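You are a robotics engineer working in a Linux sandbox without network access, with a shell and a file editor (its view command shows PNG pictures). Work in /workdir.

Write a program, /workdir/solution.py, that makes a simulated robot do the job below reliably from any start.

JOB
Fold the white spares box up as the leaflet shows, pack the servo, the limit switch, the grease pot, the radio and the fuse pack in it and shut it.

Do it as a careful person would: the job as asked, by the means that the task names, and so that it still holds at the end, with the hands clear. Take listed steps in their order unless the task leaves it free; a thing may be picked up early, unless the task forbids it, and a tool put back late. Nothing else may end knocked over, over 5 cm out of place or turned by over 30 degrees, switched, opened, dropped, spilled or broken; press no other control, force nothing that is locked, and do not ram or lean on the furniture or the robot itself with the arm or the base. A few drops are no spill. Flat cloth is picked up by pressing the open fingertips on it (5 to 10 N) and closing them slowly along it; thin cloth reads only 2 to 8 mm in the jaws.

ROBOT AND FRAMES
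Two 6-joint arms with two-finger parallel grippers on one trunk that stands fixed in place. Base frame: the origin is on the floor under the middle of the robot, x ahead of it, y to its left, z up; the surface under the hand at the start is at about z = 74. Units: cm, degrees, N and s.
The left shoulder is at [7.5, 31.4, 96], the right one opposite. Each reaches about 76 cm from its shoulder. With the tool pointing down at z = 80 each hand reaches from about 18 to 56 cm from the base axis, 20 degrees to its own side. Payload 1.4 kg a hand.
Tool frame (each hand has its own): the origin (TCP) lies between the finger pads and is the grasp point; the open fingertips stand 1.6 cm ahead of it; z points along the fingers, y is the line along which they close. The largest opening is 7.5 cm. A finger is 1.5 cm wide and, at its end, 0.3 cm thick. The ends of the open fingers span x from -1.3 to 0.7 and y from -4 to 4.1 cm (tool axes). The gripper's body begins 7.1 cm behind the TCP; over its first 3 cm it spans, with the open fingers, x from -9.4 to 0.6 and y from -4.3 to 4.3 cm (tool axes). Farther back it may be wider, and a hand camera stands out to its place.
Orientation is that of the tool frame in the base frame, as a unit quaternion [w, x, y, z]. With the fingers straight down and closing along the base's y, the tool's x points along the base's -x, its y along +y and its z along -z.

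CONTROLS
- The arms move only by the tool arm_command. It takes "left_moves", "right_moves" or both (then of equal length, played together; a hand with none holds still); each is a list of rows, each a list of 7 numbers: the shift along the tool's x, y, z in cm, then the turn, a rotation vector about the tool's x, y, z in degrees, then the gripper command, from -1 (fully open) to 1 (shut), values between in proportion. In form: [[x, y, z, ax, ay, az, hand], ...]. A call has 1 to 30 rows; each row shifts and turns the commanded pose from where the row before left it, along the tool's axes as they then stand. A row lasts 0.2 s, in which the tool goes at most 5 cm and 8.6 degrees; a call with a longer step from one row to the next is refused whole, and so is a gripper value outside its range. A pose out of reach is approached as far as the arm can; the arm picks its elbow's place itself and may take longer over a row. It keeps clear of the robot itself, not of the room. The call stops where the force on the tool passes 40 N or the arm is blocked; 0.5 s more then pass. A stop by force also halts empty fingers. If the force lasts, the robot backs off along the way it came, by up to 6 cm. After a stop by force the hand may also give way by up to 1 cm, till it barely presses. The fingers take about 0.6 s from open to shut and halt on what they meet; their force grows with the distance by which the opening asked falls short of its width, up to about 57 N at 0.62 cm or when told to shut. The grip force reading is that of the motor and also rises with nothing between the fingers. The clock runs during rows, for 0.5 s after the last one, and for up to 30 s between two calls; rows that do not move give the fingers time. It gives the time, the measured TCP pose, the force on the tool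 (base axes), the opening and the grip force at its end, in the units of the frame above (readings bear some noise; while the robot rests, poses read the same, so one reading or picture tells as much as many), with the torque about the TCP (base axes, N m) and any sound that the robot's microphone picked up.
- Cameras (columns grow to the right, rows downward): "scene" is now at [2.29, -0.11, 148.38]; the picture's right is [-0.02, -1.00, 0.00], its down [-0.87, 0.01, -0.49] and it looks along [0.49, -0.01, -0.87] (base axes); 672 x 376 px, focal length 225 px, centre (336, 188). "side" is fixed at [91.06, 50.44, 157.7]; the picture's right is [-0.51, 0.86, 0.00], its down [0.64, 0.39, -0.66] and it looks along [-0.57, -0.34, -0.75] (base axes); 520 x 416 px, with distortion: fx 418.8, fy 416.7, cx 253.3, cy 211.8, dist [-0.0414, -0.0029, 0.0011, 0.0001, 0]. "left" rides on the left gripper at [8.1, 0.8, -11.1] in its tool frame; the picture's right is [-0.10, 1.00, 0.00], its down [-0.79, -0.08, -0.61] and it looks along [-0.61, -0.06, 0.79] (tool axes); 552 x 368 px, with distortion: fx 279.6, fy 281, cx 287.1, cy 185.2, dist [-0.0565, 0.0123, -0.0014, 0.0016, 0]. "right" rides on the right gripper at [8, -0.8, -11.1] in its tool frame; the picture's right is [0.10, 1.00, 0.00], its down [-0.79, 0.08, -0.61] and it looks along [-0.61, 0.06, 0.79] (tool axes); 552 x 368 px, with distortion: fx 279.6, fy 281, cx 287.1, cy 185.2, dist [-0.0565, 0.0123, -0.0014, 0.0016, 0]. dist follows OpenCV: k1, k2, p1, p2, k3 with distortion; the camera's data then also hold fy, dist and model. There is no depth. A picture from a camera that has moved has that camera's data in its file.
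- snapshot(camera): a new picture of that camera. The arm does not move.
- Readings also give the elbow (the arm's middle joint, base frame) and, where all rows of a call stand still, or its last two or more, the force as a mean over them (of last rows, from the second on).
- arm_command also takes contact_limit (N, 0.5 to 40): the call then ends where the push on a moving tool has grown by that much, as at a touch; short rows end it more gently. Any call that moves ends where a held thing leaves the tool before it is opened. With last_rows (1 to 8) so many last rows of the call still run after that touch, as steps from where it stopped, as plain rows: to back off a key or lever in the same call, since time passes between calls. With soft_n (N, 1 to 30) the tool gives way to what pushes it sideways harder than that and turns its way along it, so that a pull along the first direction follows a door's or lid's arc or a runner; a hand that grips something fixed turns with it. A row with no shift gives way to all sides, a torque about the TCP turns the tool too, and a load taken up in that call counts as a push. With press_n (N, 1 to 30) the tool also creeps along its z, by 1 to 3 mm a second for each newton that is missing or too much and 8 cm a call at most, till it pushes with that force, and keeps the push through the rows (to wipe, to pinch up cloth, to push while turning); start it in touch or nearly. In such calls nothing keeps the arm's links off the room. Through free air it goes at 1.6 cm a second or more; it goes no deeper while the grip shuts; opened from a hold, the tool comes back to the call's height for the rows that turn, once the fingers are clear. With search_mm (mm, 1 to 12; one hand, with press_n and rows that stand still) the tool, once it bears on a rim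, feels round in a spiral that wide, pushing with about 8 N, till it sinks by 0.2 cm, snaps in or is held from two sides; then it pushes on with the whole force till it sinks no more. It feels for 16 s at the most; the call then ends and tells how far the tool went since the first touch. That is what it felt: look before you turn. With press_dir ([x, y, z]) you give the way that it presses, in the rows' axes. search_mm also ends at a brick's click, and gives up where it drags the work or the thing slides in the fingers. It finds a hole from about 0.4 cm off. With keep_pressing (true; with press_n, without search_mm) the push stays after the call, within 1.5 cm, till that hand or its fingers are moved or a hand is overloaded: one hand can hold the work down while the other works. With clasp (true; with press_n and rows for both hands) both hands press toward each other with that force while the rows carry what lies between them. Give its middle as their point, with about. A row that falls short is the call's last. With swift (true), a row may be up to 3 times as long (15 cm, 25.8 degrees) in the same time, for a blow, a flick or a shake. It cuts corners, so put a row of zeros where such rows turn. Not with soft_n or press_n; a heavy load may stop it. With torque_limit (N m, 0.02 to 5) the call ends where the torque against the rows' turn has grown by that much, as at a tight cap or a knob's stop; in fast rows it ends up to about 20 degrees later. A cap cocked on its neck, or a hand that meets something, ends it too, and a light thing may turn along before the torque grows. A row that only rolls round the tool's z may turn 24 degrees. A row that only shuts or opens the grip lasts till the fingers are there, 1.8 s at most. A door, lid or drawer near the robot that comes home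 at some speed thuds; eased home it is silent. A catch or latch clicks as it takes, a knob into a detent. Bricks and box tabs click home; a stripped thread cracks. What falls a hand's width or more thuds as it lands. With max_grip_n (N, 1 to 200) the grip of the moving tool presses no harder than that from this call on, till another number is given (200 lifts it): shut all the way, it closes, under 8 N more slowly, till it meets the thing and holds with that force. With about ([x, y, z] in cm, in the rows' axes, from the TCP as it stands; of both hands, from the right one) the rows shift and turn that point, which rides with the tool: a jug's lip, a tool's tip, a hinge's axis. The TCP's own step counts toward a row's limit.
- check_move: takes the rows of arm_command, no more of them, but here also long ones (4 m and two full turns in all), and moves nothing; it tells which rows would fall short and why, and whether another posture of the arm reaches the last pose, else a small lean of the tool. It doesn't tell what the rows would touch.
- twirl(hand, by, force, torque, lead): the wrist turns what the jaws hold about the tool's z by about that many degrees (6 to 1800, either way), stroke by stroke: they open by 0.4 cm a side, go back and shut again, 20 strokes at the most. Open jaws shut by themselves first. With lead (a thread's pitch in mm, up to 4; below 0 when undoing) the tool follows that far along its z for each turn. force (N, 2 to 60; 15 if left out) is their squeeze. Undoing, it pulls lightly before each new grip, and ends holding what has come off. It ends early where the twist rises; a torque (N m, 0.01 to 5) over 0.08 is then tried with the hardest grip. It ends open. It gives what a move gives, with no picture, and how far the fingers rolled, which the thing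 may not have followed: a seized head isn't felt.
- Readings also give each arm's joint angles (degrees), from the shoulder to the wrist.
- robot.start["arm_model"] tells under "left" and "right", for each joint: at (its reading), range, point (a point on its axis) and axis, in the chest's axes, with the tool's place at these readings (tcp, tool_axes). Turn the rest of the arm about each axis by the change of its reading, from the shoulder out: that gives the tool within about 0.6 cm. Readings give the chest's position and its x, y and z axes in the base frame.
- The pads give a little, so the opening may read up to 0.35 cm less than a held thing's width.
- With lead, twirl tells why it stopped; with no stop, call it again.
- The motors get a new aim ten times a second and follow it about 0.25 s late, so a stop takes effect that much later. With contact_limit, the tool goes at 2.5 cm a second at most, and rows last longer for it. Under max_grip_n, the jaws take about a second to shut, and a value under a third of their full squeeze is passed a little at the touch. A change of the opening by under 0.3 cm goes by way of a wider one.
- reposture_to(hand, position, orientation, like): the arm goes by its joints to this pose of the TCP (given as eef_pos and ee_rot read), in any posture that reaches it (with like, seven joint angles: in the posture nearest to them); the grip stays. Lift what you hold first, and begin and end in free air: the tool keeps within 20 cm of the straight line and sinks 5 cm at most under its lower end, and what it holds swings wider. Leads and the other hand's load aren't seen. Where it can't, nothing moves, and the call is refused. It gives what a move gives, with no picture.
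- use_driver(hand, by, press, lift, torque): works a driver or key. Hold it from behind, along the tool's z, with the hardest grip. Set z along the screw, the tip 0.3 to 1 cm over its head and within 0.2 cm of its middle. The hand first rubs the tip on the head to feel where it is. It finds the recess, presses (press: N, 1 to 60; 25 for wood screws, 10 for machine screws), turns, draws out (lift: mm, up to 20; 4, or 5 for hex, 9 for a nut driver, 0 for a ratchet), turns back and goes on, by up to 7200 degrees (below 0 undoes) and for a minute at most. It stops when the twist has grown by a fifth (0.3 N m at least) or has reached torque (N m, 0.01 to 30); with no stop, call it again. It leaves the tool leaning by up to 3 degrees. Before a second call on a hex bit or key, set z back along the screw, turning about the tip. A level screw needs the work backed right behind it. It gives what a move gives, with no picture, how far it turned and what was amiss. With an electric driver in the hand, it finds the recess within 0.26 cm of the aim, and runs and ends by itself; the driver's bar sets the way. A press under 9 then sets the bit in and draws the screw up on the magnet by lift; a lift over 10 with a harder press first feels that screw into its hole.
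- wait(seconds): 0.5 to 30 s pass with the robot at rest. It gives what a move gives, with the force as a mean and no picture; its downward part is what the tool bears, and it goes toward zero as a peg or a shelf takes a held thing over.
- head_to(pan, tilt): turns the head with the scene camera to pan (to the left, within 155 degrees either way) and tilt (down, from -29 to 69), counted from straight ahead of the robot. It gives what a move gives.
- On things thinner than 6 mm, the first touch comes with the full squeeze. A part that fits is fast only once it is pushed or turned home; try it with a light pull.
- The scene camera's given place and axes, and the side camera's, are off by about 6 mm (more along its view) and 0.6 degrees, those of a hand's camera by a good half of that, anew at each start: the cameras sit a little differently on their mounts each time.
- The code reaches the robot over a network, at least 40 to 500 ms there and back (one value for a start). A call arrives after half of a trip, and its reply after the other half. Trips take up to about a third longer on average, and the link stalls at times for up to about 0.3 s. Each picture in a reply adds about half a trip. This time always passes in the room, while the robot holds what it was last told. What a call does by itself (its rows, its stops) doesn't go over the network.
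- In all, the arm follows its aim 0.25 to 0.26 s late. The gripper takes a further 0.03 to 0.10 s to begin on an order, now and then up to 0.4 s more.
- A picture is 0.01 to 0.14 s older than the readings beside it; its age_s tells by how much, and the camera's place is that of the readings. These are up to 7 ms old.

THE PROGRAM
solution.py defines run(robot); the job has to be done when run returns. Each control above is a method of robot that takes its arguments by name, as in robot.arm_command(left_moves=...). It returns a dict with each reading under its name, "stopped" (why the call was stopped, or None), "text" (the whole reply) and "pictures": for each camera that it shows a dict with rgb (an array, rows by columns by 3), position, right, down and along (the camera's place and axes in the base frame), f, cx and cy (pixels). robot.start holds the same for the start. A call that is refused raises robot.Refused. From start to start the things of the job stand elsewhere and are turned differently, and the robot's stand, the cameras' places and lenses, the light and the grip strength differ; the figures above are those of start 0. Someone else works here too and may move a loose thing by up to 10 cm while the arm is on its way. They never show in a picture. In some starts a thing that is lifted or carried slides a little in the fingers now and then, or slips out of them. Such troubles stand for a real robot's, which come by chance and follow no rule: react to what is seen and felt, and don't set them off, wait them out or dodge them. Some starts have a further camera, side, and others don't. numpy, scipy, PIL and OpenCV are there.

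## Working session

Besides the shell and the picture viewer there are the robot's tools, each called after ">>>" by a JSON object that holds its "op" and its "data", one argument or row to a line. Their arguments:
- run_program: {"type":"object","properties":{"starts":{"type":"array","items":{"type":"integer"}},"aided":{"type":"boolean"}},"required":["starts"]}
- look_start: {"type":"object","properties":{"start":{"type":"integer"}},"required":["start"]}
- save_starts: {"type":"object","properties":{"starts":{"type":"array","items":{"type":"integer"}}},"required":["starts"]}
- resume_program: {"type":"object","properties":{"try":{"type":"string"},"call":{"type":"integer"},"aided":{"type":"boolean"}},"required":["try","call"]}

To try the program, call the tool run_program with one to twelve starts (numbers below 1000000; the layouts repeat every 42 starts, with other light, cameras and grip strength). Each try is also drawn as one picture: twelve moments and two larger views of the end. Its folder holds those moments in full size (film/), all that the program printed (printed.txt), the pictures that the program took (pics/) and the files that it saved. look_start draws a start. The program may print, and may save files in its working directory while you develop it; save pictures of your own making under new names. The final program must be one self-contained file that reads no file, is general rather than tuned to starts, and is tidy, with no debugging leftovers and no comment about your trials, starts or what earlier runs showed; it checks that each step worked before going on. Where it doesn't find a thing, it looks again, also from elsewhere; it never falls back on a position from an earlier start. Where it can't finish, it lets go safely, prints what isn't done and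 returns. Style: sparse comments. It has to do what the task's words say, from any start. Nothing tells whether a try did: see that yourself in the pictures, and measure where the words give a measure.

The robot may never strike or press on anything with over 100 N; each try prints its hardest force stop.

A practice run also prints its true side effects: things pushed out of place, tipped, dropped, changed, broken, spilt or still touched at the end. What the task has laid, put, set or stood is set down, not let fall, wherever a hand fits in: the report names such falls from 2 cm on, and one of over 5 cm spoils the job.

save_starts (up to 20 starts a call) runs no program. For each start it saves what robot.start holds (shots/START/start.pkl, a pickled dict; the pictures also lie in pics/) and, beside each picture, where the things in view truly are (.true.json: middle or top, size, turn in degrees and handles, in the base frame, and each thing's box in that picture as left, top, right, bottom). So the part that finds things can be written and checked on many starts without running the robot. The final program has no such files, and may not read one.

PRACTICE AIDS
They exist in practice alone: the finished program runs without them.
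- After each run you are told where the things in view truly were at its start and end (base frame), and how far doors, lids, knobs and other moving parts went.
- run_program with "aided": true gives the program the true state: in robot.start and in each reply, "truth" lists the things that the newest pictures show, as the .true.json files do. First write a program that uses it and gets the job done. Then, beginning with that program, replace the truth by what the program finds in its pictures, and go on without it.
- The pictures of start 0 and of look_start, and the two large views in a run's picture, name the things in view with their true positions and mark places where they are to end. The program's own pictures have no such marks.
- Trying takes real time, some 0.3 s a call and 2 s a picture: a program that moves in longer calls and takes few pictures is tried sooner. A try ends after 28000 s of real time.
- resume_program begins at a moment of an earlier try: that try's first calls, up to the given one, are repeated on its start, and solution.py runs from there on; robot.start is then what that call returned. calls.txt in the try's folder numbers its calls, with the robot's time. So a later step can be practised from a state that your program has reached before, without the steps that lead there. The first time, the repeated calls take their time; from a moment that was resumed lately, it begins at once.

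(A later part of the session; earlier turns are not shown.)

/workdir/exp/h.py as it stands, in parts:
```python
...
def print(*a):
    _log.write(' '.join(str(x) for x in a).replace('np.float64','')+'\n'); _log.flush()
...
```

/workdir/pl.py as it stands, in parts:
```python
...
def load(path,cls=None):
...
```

```bash
cd /workdir; cat src/motion.py src/bench.py src/plan.py
```

```text
TIP = vec(0.2, 0, 1.52)
OPEN = 7.5
STIFFNESS = vec(470, 620, 450, 60, 24, 21)  # of the joints, in N cm a degree


def hand_pieces(width):
    """The corners of the hand's convex pieces in the tool frame: two fingers, body, camera and wrist."""
    w = width / 2
    finger = [(0.6, w, 1.6), (-0.3, w + 0.3, 1.6), (0.6, w + 1, -1.4), (-3.2, w + 0.6, -1.4), (-8.5, w + 1.6, -5.5),
              (0.6, w + 1.6, -5.5), (0.6, w, -7), (-8.5, w, -7)]
    halves = [[(-9.4, 5.2, -7.1), (0.6, 5.2, -7.1), (-9.4, 5.2, -10), (0.6, 5.2, -10), (-8, 3, -14), (-0.8, 3, -14)],
              [(0.6, 1.5, -12), (6, 2.6, -9), (10.3, 2.6, -10), (9, 2.6, -14)],
              [(-8, 3, -14), (-0.8, 3, -14), (-8, 4, -27), (-0.8, 4, -27)]]
    mirror = vec(1, -1, 1)
    return [np.array(finger), finger * mirror] + [np.r_[half, half * mirror] for half in halves]


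def hand_points(width):
    return np.concatenate(hand_pieces(width))


@functools.lru_cache(None)
def hand_cloud(width):
    """Points all over the hand, and which of them belong to the fingers."""
    clouds = []
    for corners in hand_pieces(width):
        P = np.concatenate([np.linspace(a, b, int(np.linalg.norm(b - a)) + 2) for a, b in itertools.combinations(corners, 2)])
        P = np.r_[corners, P]
        clouds.append(np.r_[corners, P[np.unique(np.floor(P / 2), axis=0, return_index=True)[1]]])
    cloud = np.concatenate(clouds)
    return cloud, np.arange(len(cloud)) < len(clouds[0]) + len(clouds[1])


def spread(poses, points):
    """The points carried by each of an array of poses."""
    return points @ np.swapaxes(poses[..., :3, :3], -1, -2) + poses[..., None, :3, 3]


def hand_pose(frame, tip, side, roll=0.0, pitch=0.0, twist=0.0, at=TIP):
    """A tool pose in some frame: the jaws close along its x and the camera is toward side times its y.

    roll leans the hand's body toward -x and pitch leans it toward the camera; twist turns it all about the upright.
    """
    R = rot((0, 0, twist)) @ rot((0, -roll, 0)) @ rot((-side * pitch, 0, 0)) @ rot((0, 0, 90 * side)) @ rot((180, 0, 0))
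    return frame @ pose(R, np.asarray(tip, float) - R @ at)


def reading(reply, hand):
    w, x, y, z = reply[hand + '_ee_rot']
    return pose(Rotation.from_quat([x, y, z, w]).as_matrix(), reply[hand + '_eef_pos'])


class Arm:
    """One arm. goal and now are true poses; aim and read are what the robot takes them for."""

    def __init__(self, hand, start):
        self.hand = hand
        self.side = 1 if hand == 'left' else -1
        self.chain = Chain(start['arm_model'][hand], pose(np.array(start['chest axes']).T, start['chest position']))
        self.offsets = np.zeros(6)
        self.mount_error = np.eye(4)
        self.update(start)
        self.start_afresh()
        self.opening = OPEN
        self.busy = False

    def update(self, reply):
        self.read = reading(reply, self.hand)
        self.joints = reply[self.hand + '_joint angles']
        self.q = np.array(self.joints)[self.chain.used]
        self.width = reply[self.hand + '_width']
        self.squeeze = reply[self.hand + '_gripper_force']
        self.force = np.array(reply[self.hand + '_wrist_force'])

    def start_afresh(self):
        self.aim, self.goal, self.trim, self.load = self.read, self.now, np.zeros(3), np.zeros(2)
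        self.unsure = True

    def correction(self, q, offsets):
        return self.chain.forward(q + offsets) @ inv(self.chain.forward(q))

    @property
    def now(self):
        return self.correction(self.q, self.offsets) @ self.read

    def command(self):
        """The aim that brings the hand to its goal while the two fingertips bear down with their load."""
        q = self.chain.inverse(self.goal)[0]
        _, points, axes = self.chain.frames(q)
        tips = apply(self.goal, TIP + np.outer((-1, 1), (0, self.opening / 2, 0)))
        torque = sum((np.cross(tip - points, (0, 0, load)) * axes).sum(1) for tip, load in zip(tips, self.load))
        return shift(*self.trim) @ self.correction(q, -self.offsets - torque / STIFFNESS) @ self.goal

    def rows(self, track):
        rows = []
        for self.goal, self.opening, self.load in track:
            step = inv(self.aim) @ self.command()
            move, turn = step[:3, 3], unrot(step[:3, :3])
            move = move * min(1, 4.95 / (np.linalg.norm(move) + 1e-9))
            turn = turn * min(1, 8.55 / (np.linalg.norm(turn) + 1e-9))
            self.aim = self.aim @ pose(rot(turn), move)
            rows.append([float(x) for x in (*move, *turn, np.clip(1 - 2 * self.opening / OPEN, -1, 1))])
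        return rows

    def balls(self):
        """Balls (x, y, z, radius) that fill the arm from shoulder to wrist."""
        joints = self.chain.frames(self.q + self.offsets)[1][1:5]
        return [(*p, 4.5) for a, b in zip(joints, joints[1:]) for p in np.linspace(a, b, 12)]

    def room(self, poses, width=OPEN):
        """For each pose, the degrees left to the nearest limit; below 0 where the robot's own body is in the way."""
        q, room = self.chain.inverse(poses)
        room = np.minimum(room, self.chain.hi[3] - q[..., 3] + self.offsets[3])
        P = spread(poses, hand_points(width))
        trunk = np.maximum(P[..., 0] - 16.5, P[..., 2] - 93).min(-1)
        shoulder = (np.linalg.norm(P[..., :2] - self.chain.points[0, :2], axis=-1) - 11).min(-1)
        return np.minimum(room, 4 * np.minimum(trunk, shoulder))


class Rig:
    """Both arms and the cameras."""

    def __init__(self, robot):
        self.robot = robot
        self.arms = [Arm(h, robot.start) for h in HANDS]
        self.scene_error = np.eye(4)
        self.heard = ''

    def other(self, arm):
        return self.arms[self.arms[0] is arm]

    def take(self, reply):
        for arm in self.arms:
            arm.update(reply)
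        self.heard += reply.get('heard') or ''
        return reply

    def play(self, tracks, carrying=False, **options):
        """Runs lists of (true pose, opening, load), one entry a row. Returns why it ended early, or None."""
        n = max(len(t) for t in tracks.values())
        tracks = {arm: t + [t[-1]] * (n - len(t)) for arm, t in tracks.items()}
        first, repeats = 0, 2
        while first < n:
            moves = {arm.hand + '_moves': arm.rows(track[first:first + 30]) for arm, track in tracks.items()}
            reply = self.take(self.robot.arm_command(**moves, **options))
            trouble = reply['stopped']
            for arm in self.arms:
                short = [line for line in reply['text'].split('\n') if line.startswith(arm.hand + ' hand')]
                if reply['stopped'] or short and (np.array(apart(arm.aim, arm.read)) > (2, 5)).any():
                    arm.start_afresh()
                    trouble = trouble or short[0]
                arm.unsure |= bool(short)
            lost = re.search(r'row (\d+).*held thing left', trouble or '')
            if trouble and (carrying or not lost):
                return trouble
            repeats -= bool(lost)
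            first += int(lost.group(1)) - (repeats >= 0) if lost else 30
        return None

    def track(self, arm, goals, speed, width=None, rest=0, load=None):
        """Rows through the goals at speed cm a second, the opening going evenly to each (pose, opening)."""
        rows, A, w = [], arm.goal, arm.opening if width is None else width
        for goal in goals:
            B, w1 = goal if isinstance(goal, tuple) else (goal, w)
            cm, degrees = apart(A, B)
            n = max(1, int(np.ceil(max(5 * cm / speed, degrees / min(7.5, speed)) - 0.05)))
            rows += [(blend(A, B, i / n), w + (w1 - w) * i / n) for i in range(1, n + 1)]
            A, w = B, w1
        rows += [(A, w)] * rest
        loads = np.linspace(arm.load, arm.load if load is None else load, len(rows) + 1)[1:]
        return [(*row, share) for row, share in zip(rows, loads)]

    def go(self, arm, *goals, speed=10.0, width=None, rest=0, load=None, **options):
        return self.play({arm: self.track(arm, goals, speed, width, rest, load)}, **options)

    def jaws(self, arm, width, rest=3, **options):
        return self.go(arm, width=width, rest=rest, **options)

    def settle(self, arm, within=0.12):
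        """Trims the aim till the hand stands where it was sent."""
        gain, last = 0.9, np.zeros(3)
        for _ in range(3):
            miss = apply(arm.goal, TIP) - apply(arm.now, TIP)
            if np.abs(miss).max() < within:
                break
            gain, last = gain * (0.45 if miss @ last < -0.4 * last @ last else 1), miss
            arm.trim = np.clip(arm.trim + gain * miss, -1.2, 1.2)
            self.go(arm, rest=1)

    def press(self, arm, load, gap=0.0):
        """Lowers the hand by the gap that is left, and makes its two fingertips bear down with these forces."""
        stopped = gap and self.go(arm, shift(0, 0, -gap - 0.15) @ arm.goal, speed=2.5)
        deeper = 0.02 * (sum(load) - max(arm.load.sum(), arm.force[2]))
        stopped = stopped or self.go(arm, shift(0, 0, -deeper) @ arm.goal, load=np.array(load, float), rest=3)
        for _ in range(3):
            if stopped or abs(self.sinking(arm)) < 0.14:
                break
            stopped = self.go(arm, shift(0, 0, -self.sinking(arm)) @ arm.goal, speed=2.5)
        return stopped

    def sinking(self, arm):
        """How much deeper a hand has to go to bear down with its load."""
        return float(np.clip((arm.load.sum() - arm.force[2]) / 22, -0.3, 0.3))

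    def route(self, arm, goal, height, width):
        """Rows up to where all of the hand is above height, over by the joints, and down to the goal."""
        def raised(T, extra=0.0):
            lift = max(0, TABLE + height + extra - apply(T, hand_points(OPEN))[:, 2].min())
            T = shift(0, 0, lift) @ T
            inward = unit(np.r_[arm.chain.points[0, :2] - T[:2, 3], 0])
            for back in np.arange(0, 12, 0.5):
                if arm.chain.inverse(shift(*back * inward) @ T)[1] > 2.5:
                    break
            return shift(*back * inward) @ T

        for extra in (0, 2, 4, 7):
            A, B = raised(arm.goal, extra), raised(goal, extra)
            qa, qb = arm.chain.inverse(np.array([A, B]))[0]
            n = int(np.ceil(max(apart(A, B)[0] / 1.5, np.abs(qb - qa).max() / 3, 1)))
            way = [arm.chain.forward(qa + (qb - qa) * i / n) for i in range(1, n + 1)]
            if min(apply(T, hand_points(OPEN))[:, 2].min() for T in way) > TABLE + height - 1:
                break
        kept = [A]
        for T, after in zip(way, way[1:]):
            cm, degrees = apart(kept[-1], after)
            if cm > 4.2 or degrees > 7.5:
                kept.append(T)
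        rows = self.track(arm, [A], 14)
        n = int(np.ceil(apart(B, goal)[0] / 2.2)) + 1
        way = kept[1:] + [blend(B, goal, 1 - (1 - i / n) ** 1.6) for i in range(n + 1)]
        return rows + [(T, arm.opening if width is None else width, np.zeros(2)) for T in way]

    def pin_aim(self, arm):
        """Rows are steps from the commanded pose; after a stop this makes that pose known again."""
        arm.start_afresh()
        x, y, z, w = map(float, Rotation.from_matrix(arm.aim[:3, :3]).as_quat())
        try:
            self.take(self.robot.reposture_to(hand=arm.hand, position=arm.aim[:3, 3].tolist(), orientation=[w, x, y, z],
                                              like=list(arm.joints)))
            arm.unsure = False
        except self.robot.Refused as e:
            print('REFUSED', e)

    def travel(self, goals, height, width=None):
        """Takes each arm to its goal over everything that is lower than height."""
        for _ in range(3):
            for arm in goals:
                arm.trim = np.zeros(3)
                if arm.unsure:
                    self.pin_aim(arm)
            self.play({arm: self.route(arm, goal, height, width) for arm, goal in goals.items()})
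            goals = {arm: goal for arm, goal in goals.items() if (np.array(apart(arm.now, goal)) > (1.8, 5)).any()}
            if not goals:
                return
            for arm in goals:
                arm.start_afresh()
        raise Trouble('a hand did not get where it was sent')

    def picture(self, arm=None):
        """A picture from an arm's camera or else from the head's, with its pose corrected."""
        name = arm.hand if arm else 'scene'
        picture = Picture(self.robot.snapshot(camera=name)['pictures'][name])
        if arm:
            picture.T = arm.correction(arm.q, arm.offsets) @ picture.given @ arm.mount_error
        else:
            picture.T = picture.given @ self.scene_error
        picture.balls = [ball for other in self.arms if other is not arm for ball in other.balls()]
        return picture


class Bench(Rig):
    """The robot together with what it knows of the box."""

    def __init__(self, robot):
        super().__init__(robot)
        self.B = None
        self.angles = {name: 0.0 for name in HINGES}
        self.edge = 0.0

    def rest_pose(self, arm):
        return hand_pose(np.eye(4), (25, 48 * arm.side, TABLE + 23), arm.side, twist=115 * arm.side)

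    def park(self, *arms):
        self.travel({arm: self.rest_pose(arm) for arm in arms or self.arms}, 16, OPEN)

    def find_blank(self):
        for pan, tilt in ((0, 57), (15, 50), (-15, 64)):
            self.take(self.robot.head_to(pan=pan, tilt=tilt))
            view = View(self.picture(), (0.6, 0.6))
            fit = max((Fit([view], B, {}, slide=3, reaches=(5, 3, 2)) for B in blank_guesses(view.picture)),
                      key=lambda f: f.merit)
            if fit.share() > 0.6:
                return fit.B
        raise Trouble('the flat box was not found')

    def survey(self):
        """Finds the blank and calibrates both arms and the head's camera on it."""
        self.park()
        B = self.find_blank()
        sightings, tips = [], []
        for arm in self.arms:
            pictures = []
            for goal in survey_poses(arm, B, 7):
                self.travel({arm: goal}, 5)
                pictures.append(self.picture(arm))
                seen = sight_blank(pictures[-1], B)
                if seen:
                    sightings.append((arm, arm.q, pictures[-1].given, *seen))
            if sum(s[0] is arm for s in sightings) < 4:
                raise Trouble('the hand cameras did not make out the blank')
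            mount = inv(arm.read) @ pictures[-1].given
            pixels = sight_tips(pictures, mount, arm.width)
            if pixels is not None:
                tips.append((arm, pictures[0], mount, arm.width, pixels))
            self.park(arm)
        self.B = calibrate(self.arms, sightings, tips, B)
        view = View(self.picture(), (0.7, 0.7))
        fit = Fit([view], self.B, {}, slide=0.01, reaches=(7, 5, 3, 2))
        self.scene_error = inv(view.picture.given) @ fit.cameras[0]
        self.edge = table_edge(self.picture(), self.B)

    def interpret(self, views, changed, slide):
        """Lays the box on the views: first its pose, by the panels that haven't moved, then the hinges that have."""
        moved = {n for name in changed for n in family(name)}
        among = [n for n in NAMES if n not in moved]
        angles = dict(self.angles)
        guesses = [self.B] + slid_poses(views if slide < 3 else views[-1:], self.B, angles, slide, 3 * slide + 2, among)
        if slide >= 3:
            guesses += [slid_poses(views, B, angles, 1.2, 4, among)[0] for B in guesses[1:]]
        fit = max((Fit(views, B, angles, slide=1.5, reaches=(6, 3), among=among) for B in guesses), key=lambda f: f.merit)
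        doubts = {n: 8 if n in changed else 2.5 for n in angles if n in changed or angles[n] > 2}
        options = likely_angles(views, fit.B, angles, changed) if changed else [angles]
        return max((Fit(views, fit.B, a, doubts, slide=0.5, reaches=(5, 3, 3)) for a in options), key=lambda f: f.worth(changed))

    def make_out(self, views, changed, slide):
        fit = self.interpret(views, changed, slide)
        if fit.share() < 0.7:
            fit = max(fit, self.interpret(views, changed, 7), key=lambda f: f.merit - 5 * apart(f.B, self.B)[0])
        return fit

    def look(self, *arms, changed=None, slide=1.5):
        """Updates the box's pose and angles. changed gives the range in which each moved hinge may now stand."""
        changed = changed or {}
        views = [View(self.picture(arm), (0.25, 0.12)) for arm in arms] + [View(self.picture(), (0.12, 0.2))]
        self.seen(views, changed, slide)
        fit = self.make_out(views, changed, slide)
        if fit.share() < 0.42:
            raise Trouble('the box was not made out')
        self.B, self.angles = planar(*fit.B[:2, 3], yaw_of(fit.B), TABLE), fit.angles
        return fit


class Way:
    """One way to do a step: the hand's key poses in the box frame, what it costs and how it is carried out."""

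    def __init__(self, cost, poses, width, touches=(), bears=None, **details):
        self.cost, self.poses, self.width, self.touches, self.bears = cost, np.array(poses), width, touches, bears
        self.arm = self.only = None
        self.fixed, self.margin = slice(None), 0.7
        self.__dict__.update(details)

    def clearance(self, angles):
        """How near the hand comes to the table and to the panels that it isn't meant to touch."""
        cloud, finger = hand_cloud(self.width)
        P = spread(self.poses[self.fixed], cloud)
        least = P[:, ~finger, 2].min()
        for name, T, hull in zip(NAMES, panel_poses(angles), HULLS):
            if T[2, 2] < 0.995 or apply(T, vec(*hull[0], 0))[2] > 1:
                Q = apply(inv(T), P[:, ~finger] if name in self.touches else P)
                out = np.maximum(np.r_[hull.min(0), 0] - Q, Q - np.r_[hull.max(0), CARD])
                least = min(least, np.linalg.norm(np.maximum(out, 0), axis=-1).min())
        return least

    def clear(self, angles):
        return self.clearance(angles) > self.margin


def footprint(angles):
    """Points along the outlines of all panels, in the box frame."""
    T = panel_poses(angles)[RIM_PANEL[::3]]
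    return np.einsum('nij,nj->ni', T[:, :3, :3], RIM_PLACE[::3]) + T[:, :3, 3]


def standing_walls(angles):
    return [name for name in ('side+', 'side-') if angles[name] > 50] + ['front'] * int(angles['roll'] > 165)


class Planner(Bench):
    """Chooses among the ways to do a step, and shifts the box where none is in reach."""

    def __init__(self, robot):
        super().__init__(robot)
        self.loose = {}
        self.bounds = None

    def claim_space(self):
        """The box may be moved within the span of the blank and the parts, but no farther from the robot."""
        P = apply(self.B, footprint({}))
        ys = np.r_[P[:, 1], [T[1, 3] for T in self.loose.values()]]
        self.bounds = (vec(15, ys.min() - 1), vec(P[:, 0].max() + 1.5, ys.max() + 1))

    def part_gap(self, P, but=()):
        return gap_to({name: T for name, T in self.loose.items() if name not in but}, P)

    def costs(self, ways, boxes, margin):
        """The cost of each way with each arm at each pose of the box; infinite where it can't be done."""
        table = np.full((len(boxes), len(ways), 2), np.inf)
        for j, way in enumerate(ways):
            poses = boxes[:, None] @ way.poses
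            fine = self.part_gap(spread(poses, hand_points(way.width)), way.touches).min(1) > 0.6
            if way.bears is not None:
                fine &= spread(boxes, way.bears[None])[:, 0, 0] > self.edge + margin / 2
            for k, arm in enumerate(self.arms):
                if way.only in (None, arm):
                    room = arm.room(poses, way.width).min(1)
                    table[:, j, k] = np.where(fine & (room > margin), way.cost + 0.3 * np.maximum(12 - room, 0), np.inf)
        return table

    def places(self):
        """Poses to which the box can be slid, nearest first, with the cost of going there."""
        turns = np.arange(-42, 43, 6) if standing_walls(self.angles) else [0]
        steps = np.array(list(itertools.product(np.arange(-14, 9, 2), np.arange(-18, 19, 3), turns)))
        cost = np.linalg.norm(steps * vec(1, 0.8, 0.35), axis=1)
        x, y, yaw = self.B[0, 3], self.B[1, 3], yaw_of(self.B)
        rim = footprint(self.angles)
        weight = rim.mean(0)[None]
        start = self.part_gap(apply(self.B, rim))
        for i in np.argsort(cost)[1:]:
            path = np.array([planar(*(vec(x, y, yaw) + s * steps[i]), TABLE) for s in (0.25, 0.5, 0.75, 1)])
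            P = spread(path, rim)
            if (P[-1, :, :2] > self.bounds[0]).all() and (P[-1, :, :2] < self.bounds[1]).all() \
                    and min(path[-1, 0, 3], spread(path[-1], weight)[0, 0]) > self.edge + 8:
                yield path[-1], cost[i] + 8 * max(0, min(start, 1) - self.part_gap(P).min())

    def better_place(self, steps):
        best, least = None, np.inf
        places = self.places()
        while True:
            batch = list(itertools.islice(places, 60))
            if not batch or min(cost for _, cost in batch) > least:
                return best
            boxes = np.array([B for B, _ in batch])
            total = sum(self.costs(ways, boxes, 6).min((1, 2)) for ways in steps) + [cost for _, cost in batch]
            if total.min() < least:
                best, least = boxes[total.argmin()], total.min()

    def best(self, ways):
        """The best of the ways with the box where it is, or None."""
        table = self.costs(ways, self.B[None], 3)[0]
        if not np.isfinite(table).any():
            return None
        j, k = np.unravel_index(table.argmin(), table.shape)
        ways[j].arm = self.arms[k]
        return ways[j]

    def choose(self, *steps, later=()):
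        """The best way for each step. If the box has to move for them, it is put where the later steps can be done too."""
        steps, later = ([[w for w in step if w.clear(self.angles)] for step in s] for s in (steps, later))
        for _ in range(5 if all(steps) else 0):
            best = [self.best(ways) for ways in steps]
            if all(best) and self.B[0, 3] > self.edge + 6:
                return best if len(best) > 1 else best[0]
            goal = self.better_place(steps + [step for step in later if step]) if later else None
            goal = self.better_place(steps) if goal is None else goal
            if goal is None:
                break
            self.slide_box(goal)
        raise Trouble('no way was found to reach the box')
```

```bash
cd /workdir; cat src/model.py exp/h.py; cat exp/e38.py; cat b2 lg show
```

```text
CARD = 0.28
WALL = 4.92
SIDES = {'+': 1, '-': -1}


def both(points):
    return points + [(-u, v) for u, v in points[::-1]]


def blank_panels():
    """For each panel of the flat blank: its parent, the middle of its crease, the way outward and its outline.

    The box frame lies on the table under the middle of the floor, with v toward the lid and u across.
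    """
    panels = {
        'floor': (None, (0, 0), (0, 1), both([(8.65, -9.15), (8.65, 9.15)])),
        'front': ('floor', (0, -9.15), (0, -1), both([(8.65, -9.15), (8.65, -14.07)])),
        'roll': ('front', (0, -14.07), (0, -1), both([(8.3, -14.07), (8.3, -14.75)])),
        'inner': ('roll', (0, -14.75), (0, -1),
                  both([(8.3, -14.75), (8.3, -19.3), (6.5, -19.3), (6.3, -19.6), (3.1, -19.6), (2.9, -19.3)])),
        'back': ('floor', (0, 9.15), (0, 1), both([(8.65, 9.15), (8.65, 14.04)])),
        'lid': ('back', (0, 14.04), (0, 1), both([(8.2, 14.04), (8.2, 31.35)])),
        'flap': ('lid', (0, 31.35), (0, 1), both([(7.8, 31.35), (6.7, 35.4)]))}
    for c, s in SIDES.items():
        for name, parent, crease, out, outline in (
                ('side', 'floor', (8.65, 0), (1, 0), [(8.65, -8.8), (13.57, -8.8), (13.57, 8.8), (8.65, 8.8)]),
                ('front ear', 'side' + c, (11.1, -8.8), (0, -1),
                 [(8.9, -8.8), (13.3, -8.8), (13.3, -12.8), (12.3, -14.7), (8.9, -14.7)]),
                ('back ear', 'side' + c, (11.1, 8.8), (0, 1),
                 [(8.9, 8.8), (13.3, 8.8), (13.3, 12.5), (12.3, 14.4), (8.9, 14.4)]),
                ('wing', 'lid', (8.2, 23), (1, 0),
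                 [(8.2, 14.65), (9.4, 15.15), (10.6, 16.3), (11.6, 17.7), (12.4, 19.2), (12.4, 29.2), (8.2, 30.65)])):
            panels[name + c] = (parent, (s * crease[0], crease[1]), (s * out[0], out[1]),
                                [(s * u, v) for u, v in outline])
    return panels


PANELS = blank_panels()
NAMES = list(PANELS)
HINGES = [name for name in NAMES if name not in ('floor', 'inner')]
SLOTS = [[(s * 2.85, -8.62), (s * 6.55, -8.62), (s * 6.55, -8.17), (s * 2.85, -8.17)] for s in (1, -1)]


def panel_poses(angles):
    """Where each panel's flat coordinates lie in the box frame. The roll-over's two creases share its angle."""
    poses = {'floor': np.eye(4)}
    for name in NAMES[1:]:
        parent, crease, (a, b), _ = PANELS[name]
        angle = angles.get('roll', 0) / 2 if name in ('roll', 'inner') else angles.get(name, 0)
        poses[name] = poses[parent] @ turn_about(vec(*crease, CARD / 2), vec(b, -a, 0) * angle)
    return np.array([poses[n] for n in NAMES])


def family(name):
    return [name] + [m for n in NAMES if PANELS[n][0] == name for m in family(n)]


def rim_points(step=0.45):
    """Points along all outlines: panel, place, way outward and the panel beyond (-1 at a cut edge)."""
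    outlines = [np.array(PANELS[n][3], np.float32) for n in NAMES]
    found = []
    for i, outline, hole in [(i, o, False) for i, o in enumerate(outlines)] + [(0, np.float32(s), True) for s in SLOTS]:
        for a, b in zip(outline, np.roll(outline, -1, 0)):
            length = np.linalg.norm(b - a)
            if length < 0.8:
                continue
            out = vec(b[1] - a[1], a[0] - b[0]) / length
            if (cv2.pointPolygonTest(outline, tuple(map(float, (a + b) / 2 + 0.05 * out)), False) > 0) != hole:
                out = -out
            n = max(1, int(length / step))
            for s in (np.arange(n) + 0.5) / n:
                p = a + s * (b - a)
                beyond = [j for j, o in enumerate(outlines)
                          if j != i and cv2.pointPolygonTest(o, tuple(map(float, p + 0.05 * out)), False) > 0]
                found.append((i, (*p, CARD / 2), (*out, 0), beyond[0] if beyond else -1))
    return [np.array(column) for column in zip(*found)]


RIM_PANEL, RIM_PLACE, RIM_OUT, RIM_BEYOND = rim_points()
HULLS = [cv2.convexHull(np.array(PANELS[n][3], np.float32), clockwise=False)[:, 0].astype(float) for n in NAMES]


def hidden(points, owner, eye, poses):
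    """Which points of the box frame some panel hides from the eye."""
    result = np.zeros(len(points), bool)
    for i, (T, hull) in enumerate(zip(poses, HULLS)):
        P, E = apply(inv(T), points), apply(inv(T), eye)
        a, b = P[:, 2] - CARD / 2, E[2] - CARD / 2
        crosses = (a * b < 0) & (owner != i)
        if crosses.any():
            X = P[crosses, :2] + (E[:2] - P[crosses, :2]) * (a / (a - b + 1e-12))[crosses, None]
            along = np.roll(hull, -1, 0) - hull
            along /= np.linalg.norm(along, axis=1)[:, None]
            D = X[:, None] - hull
            result[crosses] |= (along[:, 0] * D[..., 1] - along[:, 1] * D[..., 0] > -0.15).all(1)
    return result


def hinge_frame(name, angles=None):
    """A frame on a panel's crease, fixed to its parent: x is the way outward when flat, z the parent's inner side."""
    parent, crease, (a, b), _ = PANELS[name]
    return panel_poses(angles or {})[NAMES.index(parent)] @ planar(*crease, bearing(b, a)) @ shift(0.34 * (name == 'roll'), 0, 0)


def panel_length(name):
    _, crease, out, outline = PANELS[name]
    return 4.89 if name == 'roll' else float(((np.array(outline) - crease) @ out).max())


import pickle, json, time, os
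np.set_printoptions(precision=2, suppress=True, linewidth=200)
SHORT={'lid flap':'flap','back wall':'back','front wall':'front','inner wall':'inner','wall top':'top','left side':'side-','right side':'side+','left back ear':'back ear-','right back ear':'back ear+','left front ear':'front ear-','right front ear':'front ear+','left lid wing':'wing-','right lid wing':'wing+','lid':'lid'}
_log=open('log.txt','w')
_t0=time.time()
def print(*a):
    _log.write(' '.join(str(x) for x in a).replace('np.float64','')+'\n'); _log.flush()
class Spy:
    def __init__(s,robot): s._r=robot; s.start=robot.start; s.Refused=robot.Refused; s.calls=0; s.T={}; s.last=robot.start; s.eat(robot.start)
    def eat(s,r):
        s.last=r; s.fresh=set(); s.time=r.get('time',getattr(s,'__dict__').get('time',0))
        for t in r.get('truth') or []:
            n=t['name']
            if n=='white spares box': s.T['box']=(t['centre'],t['yaw'],t['tilt']); s.fresh.add('box')
            elif n.startswith('white spares box ') and 'now' in t: s.T[SHORT[n[17:]]]=t['now']; s.fresh.add(SHORT[n[17:]])
            else: s.T[n]=t
        if 'top' in s.T and 'inner' in s.T:
            s.T['roll']=s.T['top']+s.T['inner']
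            if {'top','inner'}&s.fresh: s.fresh.add('roll')
    def __getattr__(s,n):
        f=getattr(s._r,n)
        def call(**k):
            r=f(**k); s.calls+=1; s.eat(r)
            if n=='arm_command':
                short=[l for l in r['text'].split('\n') if l.startswith(('left hand','right hand'))]
                odd=[l for l in r['text'].split('\n') if 'sound' in l.lower() or 'click' in l.lower() or 'thud' in l.lower() or 'heard' in l.lower()]
                if odd: print('   ♪',s.calls,odd)
                if r['stopped'] or short: print('   !!',s.calls,str(r['stopped'])[:110],short and short[0][:200])
            return r
        return call
def _note(self,arm):
    return ','.join(f"{self.robot.T.get(n,-99):.0f}" for n in self.watch)+f"/{arm.squeeze:.0f}/{arm.width:.2f}/{arm.force[2]:.0f}"
Bench.note=_note; Bench.watch=()
def tv(j,*names): return ','.join(f"{j.robot.T.get(n,-99):.0f}"+('' if n in j.robot.fresh else '?') for n in names or j.watch)
def report(j,tag='',fit=None):
    T=j.robot.T; s=f"[{j.robot.calls} {time.time()-_t0:.0f}r] {tag} B=({j.B[0,3]:.1f},{j.B[1,3]:.1f},{yaw_of(j.B):.1f})"
    if 'box' in T: s+=f" true({T['box'][0][0]},{T['box'][0][1]},{T['box'][1]:.0f}"+(f" z{T['box'][0][2]} tilt{T['box'][2]})" if T['box'][2] else ')')
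    s+=' '+' '.join(f"{n}={a:.0f}/{tv(j,n)}" for n,a in j.angles.items() if abs(a)>2 or abs(T.get(n,0))>2)
    print(s+(f' share {fit.share():.2f}' if fit else ''))
def save(j,tag):
    d={k:v for k,v in j.__dict__.items() if k not in('robot','arms')}
    pickle.dump((d,[{**a.__dict__,'chain':a.chain.__dict__} for a in j.arms],j.robot.T),open(f'ck_{tag}.pkl','wb')); print('checkpoint',tag,'call',j.robot.calls)
def restore(cls,robot,path,calls=0):
    d,arms,T=pickle.load(open('/workdir/'+path,'rb')); j=cls.__new__(cls); j.heard=''; j.__dict__.update(d); j.robot=Spy(robot); j.robot.calls=calls; j.arms=[]
    for a in arms: x=Arm.__new__(Arm); x.load=np.zeros(2); x.unsure=True; x.__dict__.update(a); x.chain=Chain.__new__(Chain); x.chain.__dict__.update(a['chain']); j.arms.append(x)
    j.robot.T={**T,**j.robot.T}; return j
def snap(j,*cams):
    for c in cams: j.robot.snapshot(camera=c)
ITEMS=['servo','limit switch','grease pot','radio','fuse pack']
def cheat(j):
    j.loose={n:planar(*j.robot.T[n]['centre'][:2],j.robot.T[n]['yaw'],TABLE) for n in ITEMS if n in j.robot.T}; j.claim_space()
    for a in j.arms: a.busy=False
def _seen(j,views,changed,slide):
    pickle.dump(dict(views=[(v.picture.__dict__,v.doubt) for v in views],B=j.B,angles=j.angles,changed=changed,slide=slide,T=dict(j.robot.T),fresh=set(j.robot.fresh)),open(f'look_{j.robot.calls:03d}.pkl','wb'))
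Bench.seen=_seen
class Stop(Exception): pass
def check(j,tag,fit):
    report(j,tag,fit); T=j.robot.T
    bad=[n for n,a in j.angles.items() if n in j.robot.fresh and abs(a-T[n])>9]
    if bad or fit.share()<0.5: raise Stop(str(bad))
def guarded(f):
    def run(robot):
        try: f(robot)
        except (Stop,Trouble) as e: print('STOP',type(e).__name__,e)
    return run

def sync(j):
    """after a resume: take the state from the truth"""
    for a in j.arms:
        a.update(j.robot.last); d=apart(a.aim,a.read); print('aim-read',a.hand,np.array(d))
        if d[0]>1.5 or d[1]>3: a.start_afresh()
    fresh=set()
    for c in ('scene','left','right'): j.robot.snapshot(camera=c); fresh|=j.robot.fresh
    T=j.robot.T; j.angles={n:float(T.get(n,0)) if n in fresh else j.angles.get(n,0.0) for n in HINGES}
    j.B=planar(T['box'][0][0]-0.9,T['box'][0][1],T['box'][1],TABLE)
    j.look(slide=2.5)
_look=Bench.look
def _look2(j,*a,**k):
    f=_look(j,*a,**k); report(j,'look '+' '.join(x.hand for x in a)+' '+','.join(k.get('changed') or ()),f); return f
Bench.look=_look2

KNOWN=('time','left_','right_','chest','head pan','left joints','right joints')
def sounds(j): return [l for l in j.robot.last['text'].split('\n') if not l.startswith(KNOWN)]
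import sys
_trace=open('trace.txt','w')
_take=Rig.take
def _take2(j,reply):
    before=[a.read for a in j.arms]; widths=[a.width for a in j.arms]
    _take(j,reply)
    f=sys._getframe(1); names=[]
    while f and len(names)<2:
        if f.f_code.co_name not in ('play','go','jaws','<lambda>','run'): names.append(f.f_code.co_name)
        f=f.f_back
    s=f"{j.robot.calls} {'<'.join(names)[:22]:22s} {tv(j)}"
    for a,b,w in zip(j.arms,before,widths):
        if apart(a.read,b)[0]>0.02 or abs(a.width-w)>0.02 or abs(a.force[2])>7:
            F=getattr(j,'frame',None); F=(j.B if j.B is not None else np.eye(4))@(np.eye(4) if F is None else F)
            p=apply(inv(F)@a.now,TIP); e=p-apply(inv(F)@a.goal,TIP)
            s+=f" |{a.hand[0]} p{p[0]:.1f},{p[1]:.1f},{p[2]:.2f} e{e[0]:.1f},{e[1]:.1f},{e[2]:.1f} w{a.width:.2f} g{a.squeeze:.0f} F"+','.join(f'{x:.0f}' for x in a.force@F[:3,:3])
    _trace.write(s+(' STOP' if reply.get('stopped') else '')+' '+(reply.get('heard') or '')+'\n'); _trace.flush()
    return reply
Rig.take=_take2

def truly(j,n):
    t=j.robot.T.get(n)
    if not t: return ''
    p=apply(inv(j.B),t['centre']); return f"true {t['centre']} yaw {t['yaw']} tilt {t.get('tilt')} box({p[0]:.1f},{p[1]:.1f})"
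_close=Packer.close_look
def _close2(j,arm,name,P):
    m,Q=sight_part(j.picture(arm),name,P[:3,3],12,0.15)
    print(f"[{j.robot.calls}] close {arm.hand} {name} merit {m:.2f} ({Q[0,3]:.1f},{Q[1,3]:.1f},{yaw_of(Q):.0f}) exp ({P[0,3]:.1f},{P[1,3]:.1f},{yaw_of(P):.0f})",truly(j,name))
    return Q if m>0.55 else None
Packer.close_look=_close2
@guarded
def run(robot):
    j=restore(Closer,robot,'runs/065_start13/ck_overbent.pkl',996); L,R=j.arms
    for a in j.arms: a.update(j.robot.last)
    way,st,_,_,_=j.choose(hoisting_ways(L,j.angles),steadying_ways(R),pushing_ways(L,10,104),pushing_ways(L,45,180),backing_ways(R))
    print(way.most,way.touches)
    j.steady(st); j.hoist(way); snap(j,'side')
    way=j.choose(pushing_ways(L,j.slope()-2,104))
    ok=j.push(way,0,104); print(ok); j.take(j.robot.wait(seconds=8)); snap(j,'side')
    j.go(L,*(j.B@way.poses[2:][way.slopes>40][::-1]),speed=7)
    j.go(L,j.B@shift(0,4,0)@inv(j.B)@L.goal)
    j.angles['back']=60
    j.unhand(R); j.park(); j.look(changed={'back':(20,80),'lid':(-10,40)}); snap(j,'side')
    save(j,'raised')
    way,st=j.choose(pushing_ways(L,j.slope()-2,180),backing_ways(R))
    j.hover(R,j.B@st.poses[2],0.0); j.go(R,j.B@st.poses[1],speed=6); j.settle(R,0.2); j.go(R,j.B@st.poses[0],speed=3); j.settle(R); R.busy=True
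    first=0
    for last in (110,130,145,160):
        ok=j.push(way,first,last); snap(j,'side'); first=last
        if not ok: print('resists',last); return
    j.go(R,j.B@st.poses[1],j.B@shift(0,-5,2)@st.poses[2]); R.busy=False
    for last in (170,180):
        ok=j.push(way,first,last); snap(j,'side'); first=last
        if not ok: print('resists',last); return
    j.press(L,(4,4),0.3); save(j,'pressed')
    j.take(j.robot.wait(seconds=10)); snap(j,'side')
    j.lift_off(L,1); snap(j,'side'); j.go(L,shift(0,0,3)@L.goal); snap(j,'side'); j.go(L,shift(0,0,6)@L.goal)
    j.take(j.robot.wait(seconds=10)); snap(j,'side','scene')
#!/bin/bash
cd /workdir; ./b src/{base,model,track,scene,motion,calib,bench,parts,plan,folds}.py src/items.py src/lid.py $(ls src/job.py 2>/dev/null) exp/h.py "$@"
#!/bin/bash
# latest log without the box-body angles
d=${1:-$(ls -d /workdir/runs/* | sort | tail -1)}; echo $d
sed -E 's/(front|roll|side[+-]|(front|back) ear[+-])=[-0-9]+\/[-0-9]+\?? //g' $d/log.txt | cut -c1-${W:-330}; grep -A30 Traceback $d/printed.txt | tail -12
#!/usr/bin/env python3
import sys,glob,os
sys.path.insert(0,'/workdir')
from mont import *
d=sorted(glob.glob('/workdir/runs/*'),key=lambda x:int(os.path.basename(x).split('_')[0]))[-1]
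a=sys.argv[1:]
if a and a[0].startswith('runs'): d='/workdir/'+a.pop(0)
print(d)
if os.path.exists(d+'/log.txt') and '-q' not in a: print(open(d+'/log.txt').read())
p=open(d+'/printed.txt').read()
if p.strip() and '-q' not in a: print(p[-1500:])
f=[x for x in sorted(glob.glob(d+'/pics/*.png')) if '/000_' not in x]
a=[x for x in a if x!='-q']
if a: f=eval('f'+a[0])
if f: mont([Image.open(x).rotate(0 if 'side' in x or 'scene' in x else 180) for x in f],3 if len(f)<=9 else 4,'/workdir/v/a.png',labels=[x[-14:] for x in f],scale=0.9 if len(f)<=9 else 0.7)
```

```bash
cd /workdir; ls runs | tail -8; ls runs/069_start13 runs/069_start13/pics; cat runs/069_start13/printed.txt | tail -30; cat runs/069_start13/trace.txt | tail -50; ls v
```

```text
062_start13
063_start13
064_start13
065_start13
066_start13
067_start13
068_start13
069_start13
runs/069_start13:
calls.txt
ck_pressed.pkl
film
film.png
log.txt
look_1074.pkl
pics
printed.txt
solution.py
trace.txt

runs/069_start13/pics:
1127_side.json
1127_side.png
1144_right.json
1144_right.png
1145_scene.json
1145_scene.png
1168_right.json
1168_right.png
1172_right.json
1172_right.png
1176_right.json
1176_right.png
1179_right.json
1179_right.png
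1183_right.json
1183_right.png
1186_right.json
1186_right.png
1193_right.json
1193_right.png
1195_side.json
1195_side.png
1197_side.json
1197_side.png
1200_side.json
1200_side.png
1201_right.json
1201_right.png
1068 press<<module>         90,88,92,40,3,103? |r p-0.4,-9.0,4.45 e-0.4,-0.3,-0.4 w7.45 g0 F-1,1,28 
1069 press<<module>         90,88,92,40,3,103? |r p-0.4,-9.1,4.29 e-0.4,-0.3,-0.4 w7.45 g0 F2,5,29 
1070 <module><_run_code     90,89,92,40,3,103? |r p-0.4,-9.1,4.28 e-0.4,-0.3,-0.4 w7.45 g0 F2,4,30 
1071 <module><_run_code     90,89,92,40,3,103? |r p-0.5,-9.1,4.27 e-0.5,-0.3,-0.4 w7.45 g0 F-0,3,30 
1072 lift_off<<module>      89,88,92,40,3?,103? |r p0.3,-8.4,10.73 e0.3,0.4,-0.4 w7.46 g0 F0,0,-3 
1075 travel<hover           89,88,92,40,3?,103 |r p-0.3,-12.0,16.24 e-0.3,-0.5,-0.0 w0.03 g41 F-0,1,3 
1076 travel<hover           89,88,92,40,3?,103? |l p-17.8,44.3,22.63 e0.1,0.2,-0.4 w7.47 g0 F0,1,1 |r p-0.1,-11.8,7.73 e-0.1,-0.2,-0.1 w0.03 g41 F-0,1,3 
1077 <module><_run_code     89,88,92,40,3?,103? |r p-0.2,-11.8,3.82 e-0.2,-0.2,0.0 w0.03 g41 F-0,1,4 
1078 settle<<module>        89,88,92,40,3?,103? |r p0.0,-11.6,3.78 e0.0,-0.0,-0.0 w0.03 g41 F-3,-3,3 
1079 <module><_run_code     89,88,92,40,3?,103? |r p-0.2,-9.4,3.91 e-0.2,0.1,0.1 w0.03 g40 F-4,-2,3 
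1080 settle<<module>        89,88,92,40,3?,103? |r p0.0,-9.5,3.76 e0.0,0.1,-0.0 w0.03 g41 F-5,-2,2 
1081 travel<push            89,88,92,40?,3,103 |l p-0.2,30.3,17.73 e-0.2,0.3,0.0 w0.01 g40 F-0,0,3 |r p0.1,-9.5,3.76 e0.1,0.1,-0.0 w0.03 g40 F-4,-1,3 
1082 push<<module>          89,88,92,40?,3,103 |l p-0.4,30.2,11.97 e-0.4,0.2,0.3 w0.01 g41 F-1,1,2 
1083 settle<push            89,88,92,40?,3,103 |l p-0.0,30.1,11.54 e-0.0,0.1,-0.2 w0.01 g41 F-6,-1,1 
1084 push<<module>          89,88,92,40?,3,103 |l p0.0,26.6,11.25 e0.0,0.1,-0.5 w0.01 g40 F7,2,-1 
1085 push<<module>          89,88,92,40?,3,103 |l p0.4,25.3,12.72 e0.4,0.3,-0.7 w0.01 g40 F0,2,-3 
1086 push<<module>          89,88,92,40?,4,103 |l p0.5,23.7,14.09 e0.5,0.3,-0.7 w0.01 g40 F1,2,-3 |r p0.1,-9.5,3.78 e0.1,0.1,-0.0 w0.03 g41 F-2,-2,2 
1087 push<<module>          89,88,92,40?,4,103 |l p0.5,21.8,15.23 e0.5,0.2,-0.6 w0.01 g40 F5,1,-1 
1088 push<<module>          89,88,92,40?,6,103 |l p0.5,20.1,16.23 e0.5,0.5,-0.4 w0.01 g41 F1,3,1 
1089 push<<module>          89,88,92,40?,11,103 |l p0.6,18.0,17.14 e0.6,0.5,-0.2 w0.01 g40 F0,3,5 |r p0.1,-9.5,3.77 e0.1,0.0,-0.0 w0.03 g41 F-2,-1,1 
1090 push<<module>          89,88,92,40?,9,103 |l p0.5,15.6,17.76 e0.5,0.3,-0.0 w0.01 g40 F-1,-0,1 |r p0.1,-9.5,3.75 e0.1,0.0,-0.0 w0.03 g40 F-2,-0,1 
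1091 push<<module>          89,88,92,40?,8,103 |l p0.3,13.5,17.90 e0.3,0.2,-0.1 w0.01 g40 F-3,2,-0 
1092 push<<module>          89,88,92,40?,9,103 |l p0.2,11.6,18.00 e0.2,0.2,-0.0 w0.01 g40 F-5,2,-1 
1093 push<<module>          89,88,92,40?,9,103 |l p0.0,9.7,17.83 e0.0,0.2,0.0 w0.01 g40 F-7,2,-1 
1094 push<<module>          89,88,92,40?,9,103 |l p-0.0,7.8,17.53 e-0.0,0.1,0.1 w0.01 g40 F-7,3,-1 
1095 push<<module>          89,88,92,40?,12,103 |l p-0.0,6.7,17.02 e-0.0,0.2,0.1 w0.01 g40 F-8,4,-1 
1096 push<<module>          89,87,92,40?,17,103 |l p-0.0,5.7,16.33 e-0.0,0.3,0.1 w0.01 g41 F-4,3,0 
1098 push<<module>          89,87,92,40?,23,103 |l p-0.1,4.7,15.58 e-0.1,0.3,0.0 w0.01 g40 F-8,5,-1 
1099 push<<module>          89,87,92,40?,28,103 |l p-0.1,3.8,14.98 e-0.1,0.4,0.1 w0.01 g40 F-7,5,-0 |r p0.2,-9.5,3.75 e0.2,0.1,-0.1 w0.03 g41 F-1,-1,1 
1100 push<<module>          89,87,92,40?,34,103 |l p0.1,2.6,14.55 e0.1,0.4,0.1 w0.01 g40 F-7,4,-0 
1102 push<<module>          89,87,92,40?,40,103 |l p0.1,1.4,13.94 e0.1,0.3,0.0 w0.01 g40 F-8,6,-0 
1103 push<<module>          89,87,92,40?,46,103 |l p0.1,0.4,13.42 e0.1,0.3,0.2 w0.01 g40 F-6,6,-1 
1104 push<<module>          89,87,92,40?,52,103 |l p0.0,-0.7,12.60 e0.0,0.3,0.2 w0.01 g41 F-7,7,-1 
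1106 push<<module>          89,87,92,40?,58,103 |l p0.0,-1.6,11.68 e0.0,0.3,0.2 w0.01 g41 F-6,6,-0 
1107 push<<module>          89,87,92,40?,64,103 |l p0.1,-2.7,10.66 e0.1,0.1,0.2 w0.01 g40 F-9,7,-0 
1109 <module><_run_code     89,87,92,40?,64,103 |r p0.8,-16.4,9.38 e0.8,0.1,-0.4 w0.03 g41 F0,1,-3 
1110 push<<module>          89,87,92,40?,70,103 |l p0.1,-3.4,9.59 e0.1,0.2,0.3 w0.01 g40 F-8,6,-0 |r p0.5,-16.5,9.42 e0.5,0.0,-0.4 w0.03 g41 F1,0,-4 
1111 push<<module>          89,87,92,40?,75,103 |l p0.2,-4.2,8.40 e0.2,0.1,0.3 w0.01 g40 F-7,6,1 
1113 push<<module>          89,87,92,40?,81,103 |l p0.0,-4.6,7.01 e0.0,0.2,0.3 w0.01 g40 F-3,4,2 
1114 push<<module>          89,87,92,40?,84,103 |l p-0.0,-4.8,6.19 e-0.0,0.3,0.9 w0.01 g40 F-3,6,10 
1116 press<<module>         89,87,92,40?,84,103 |l p-0.0,-4.8,6.09 e-0.0,0.3,1.3 w0.01 g40 F-2,6,17 
1117 press<<module>         89,87,92,40?,91,103 |l p0.0,-4.8,4.82 e0.0,0.3,-0.2 w0.01 g41 F1,1,3 
1118 press<<module>         89,87,92,40?,91,103 |l p0.0,-4.9,4.62 e0.0,0.3,-0.1 w0.01 g40 F-0,-0,4 
1119 press<<module>         89,87,92,40?,92,103 |l p0.0,-4.9,4.45 e0.0,0.3,-0.1 w0.01 g40 F-2,3,4 
1120 press<<module>         89,87,92,40?,92,103 |l p0.0,-4.8,4.41 e0.0,0.3,-0.0 w0.01 g40 F-4,3,7 
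1121 <module><_run_code     89,87,92,40?,92,103 |l p0.0,-4.8,4.40 e0.0,0.3,-0.0 w0.01 g40 F-1,2,8 |r p0.5,-16.5,9.51 e0.5,0.1,-0.3 w0.03 g41 F3,1,-1 
1123 lift_off<<module>      89,87,92,40?,92,103 |l p0.0,-4.9,4.56 e0.0,0.2,-0.0 w0.01 g40 F-0,2,-1 
1125 <module><_run_code     89,87,92,40?,85,103 |l p0.3,-5.2,7.20 e0.3,-0.1,-0.4 w0.01 g40 F1,0,-3 
1127 <module><_run_code     89,87,92,40?,68,103 |l p0.5,-5.2,13.28 e0.5,-0.0,-0.3 w0.01 g40 F2,-1,-3 
1128 <module><_run_code     89,87,92,40?,67,103 |l p0.2,-5.0,13.52 e0.2,0.2,-0.1 w0.01 g40 F3,-1,-2 
a.png
b.png
mos.npy
o1.txt
o2.txt
```

```bash
cd /workdir; cat shots/13/pics/*scene*.true.json | python3 -c "
import json,sys
d=json.load(sys.stdin)
for t in (d if isinstance(d,list) else d.get('things',d)):
    print(json.dumps(t)[:500])
"
```

```text
{"name": "white spares box", "centre": [41.7, 1.5, 74.1], "size": [17.3, 18.3, 0.3], "yaw": 18.0, "tilt": 0, "foot_top_z": [74.0, 74.3], "box": [341, 149, 415, 209]}
{"name": "servo", "centre": [62.0, -21.9, 75.0], "size": [5.4, 4.1, 2.0], "yaw": 0.0, "tilt": 0, "foot_top_z": [74.0, 76.0], "box": [468, 133, 474, 144]}
{"name": "white spares box inside", "top": [41.7, 1.7, 74.3], "size": [14.6, 14.6], "yaw": 18.0}
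{"name": "limit switch", "centre": [46.9, -24.4, 74.9], "size": [4.2, 3.5, 1.8], "yaw": -113.0, "tilt": 0, "foot_top_z": [74.0, 75.8], "box": [464, 175, 486, 193]}
{"name": "grease pot", "centre": [27.3, -25.6, 75.2], "size": [4.2, 4.2, 2.4], "yaw": -82.0, "tilt": 0, "foot_top_z": [74.0, 76.4], "box": [465, 244, 486, 264]}
{"name": "radio", "centre": [28.4, 48.6, 75.0], "size": [6.6, 3.4, 2.0], "yaw": -118.0, "tilt": 0, "foot_top_z": [74.0, 76.0], "box": [181, 165, 205, 186]}
{"name": "fuse pack", "centre": [50.3, 37.4, 75.1], "size": [5.4, 3.6, 2.2], "yaw": 163.0, "tilt": 0, "foot_top_z": [74.0, 76.2], "box": [252, 112, 274, 134]}
{"name": "white spares box left front ear", "centre": [34.8, -13.0, 74.1], "handles": [[36.4, -14.9, 74.1]], "moves": "turns", "axis": [-0.95, -0.3, 0.0], "pivot": [33.8, -10.3, 74.1], "now": -0.0, "shut_open": [90.0, 0.0], "box": [414, 206, 439, 223]}
{"name": "white spares box wall top", "centre": [46.1, -12.2, 74.1], "moves": "turns", "axis": [-0.95, -0.3, 0.0], "pivot": [46.0, -11.8, 74.1], "now": -0.0, "shut_open": [90.0, 0.0], "box": [423, 149, 436, 204]}
{"name": "white spares box inner wall", "centre": [47.0, -14.8, 74.1], "handles": [[47.5, -16.3, 74.1]], "moves": "turns", "axis": [-0.95, -0.3, 0.0], "pivot": [46.2, -12.5, 74.1], "now": 0.0, "shut_open": [90.0, 0.0], "box": [425, 149, 454, 204]}
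{"name": "white spares box front wall", "centre": [45.3, -9.5, 74.1], "moves": "turns", "axis": [-0.95, -0.3, 0.0], "pivot": [44.5, -7.2, 74.1], "now": -0.0, "shut_open": [90.0, 0.0], "box": [405, 148, 434, 206]}
{"name": "white spares box left side", "centre": [31.2, -1.8, 74.1], "moves": "turns", "axis": [-0.3, 0.95, 0.0], "pivot": [33.5, -1.1, 74.1], "now": 0.0, "shut_open": [90.0, 0.0], "box": [345, 206, 417, 227]}
{"name": "line sensor", "centre": [34.0, -36.5, 75.8], "size": [1.5, 2.1, 2.0], "yaw": -90.0, "tilt": 0, "foot_top_z": [74.8, 76.8], "box": [519, 233, 530, 245]}
{"name": "long spacer", "centre": [45.0, -36.4, 76.3], "size": [1.2, 1.2, 3.0], "yaw": -90.0, "tilt": 0, "foot_top_z": [74.8, 77.8], "box": [520, 193, 531, 202]}
{"name": "white spares box lid flap", "centre": [31.6, 33.3, 74.1], "handles": [[31.2, 34.6, 74.1]], "moves": "turns", "axis": [0.95, 0.3, 0.0], "pivot": [32.2, 31.4, 74.1], "now": 0.0, "shut_open": [90.0, 0.0], "box": [243, 157, 262, 209]}
{"name": "white spares box right front ear", "centre": [55.9, -6.3, 74.1], "handles": [[56.2, -8.5, 74.1]], "moves": "turns", "axis": [-0.95, -0.3, 0.0], "pivot": [55.1, -3.4, 74.1], "now": -0.0, "shut_open": [90.0, 0.0], "box": [402, 135, 425, 149]}
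```

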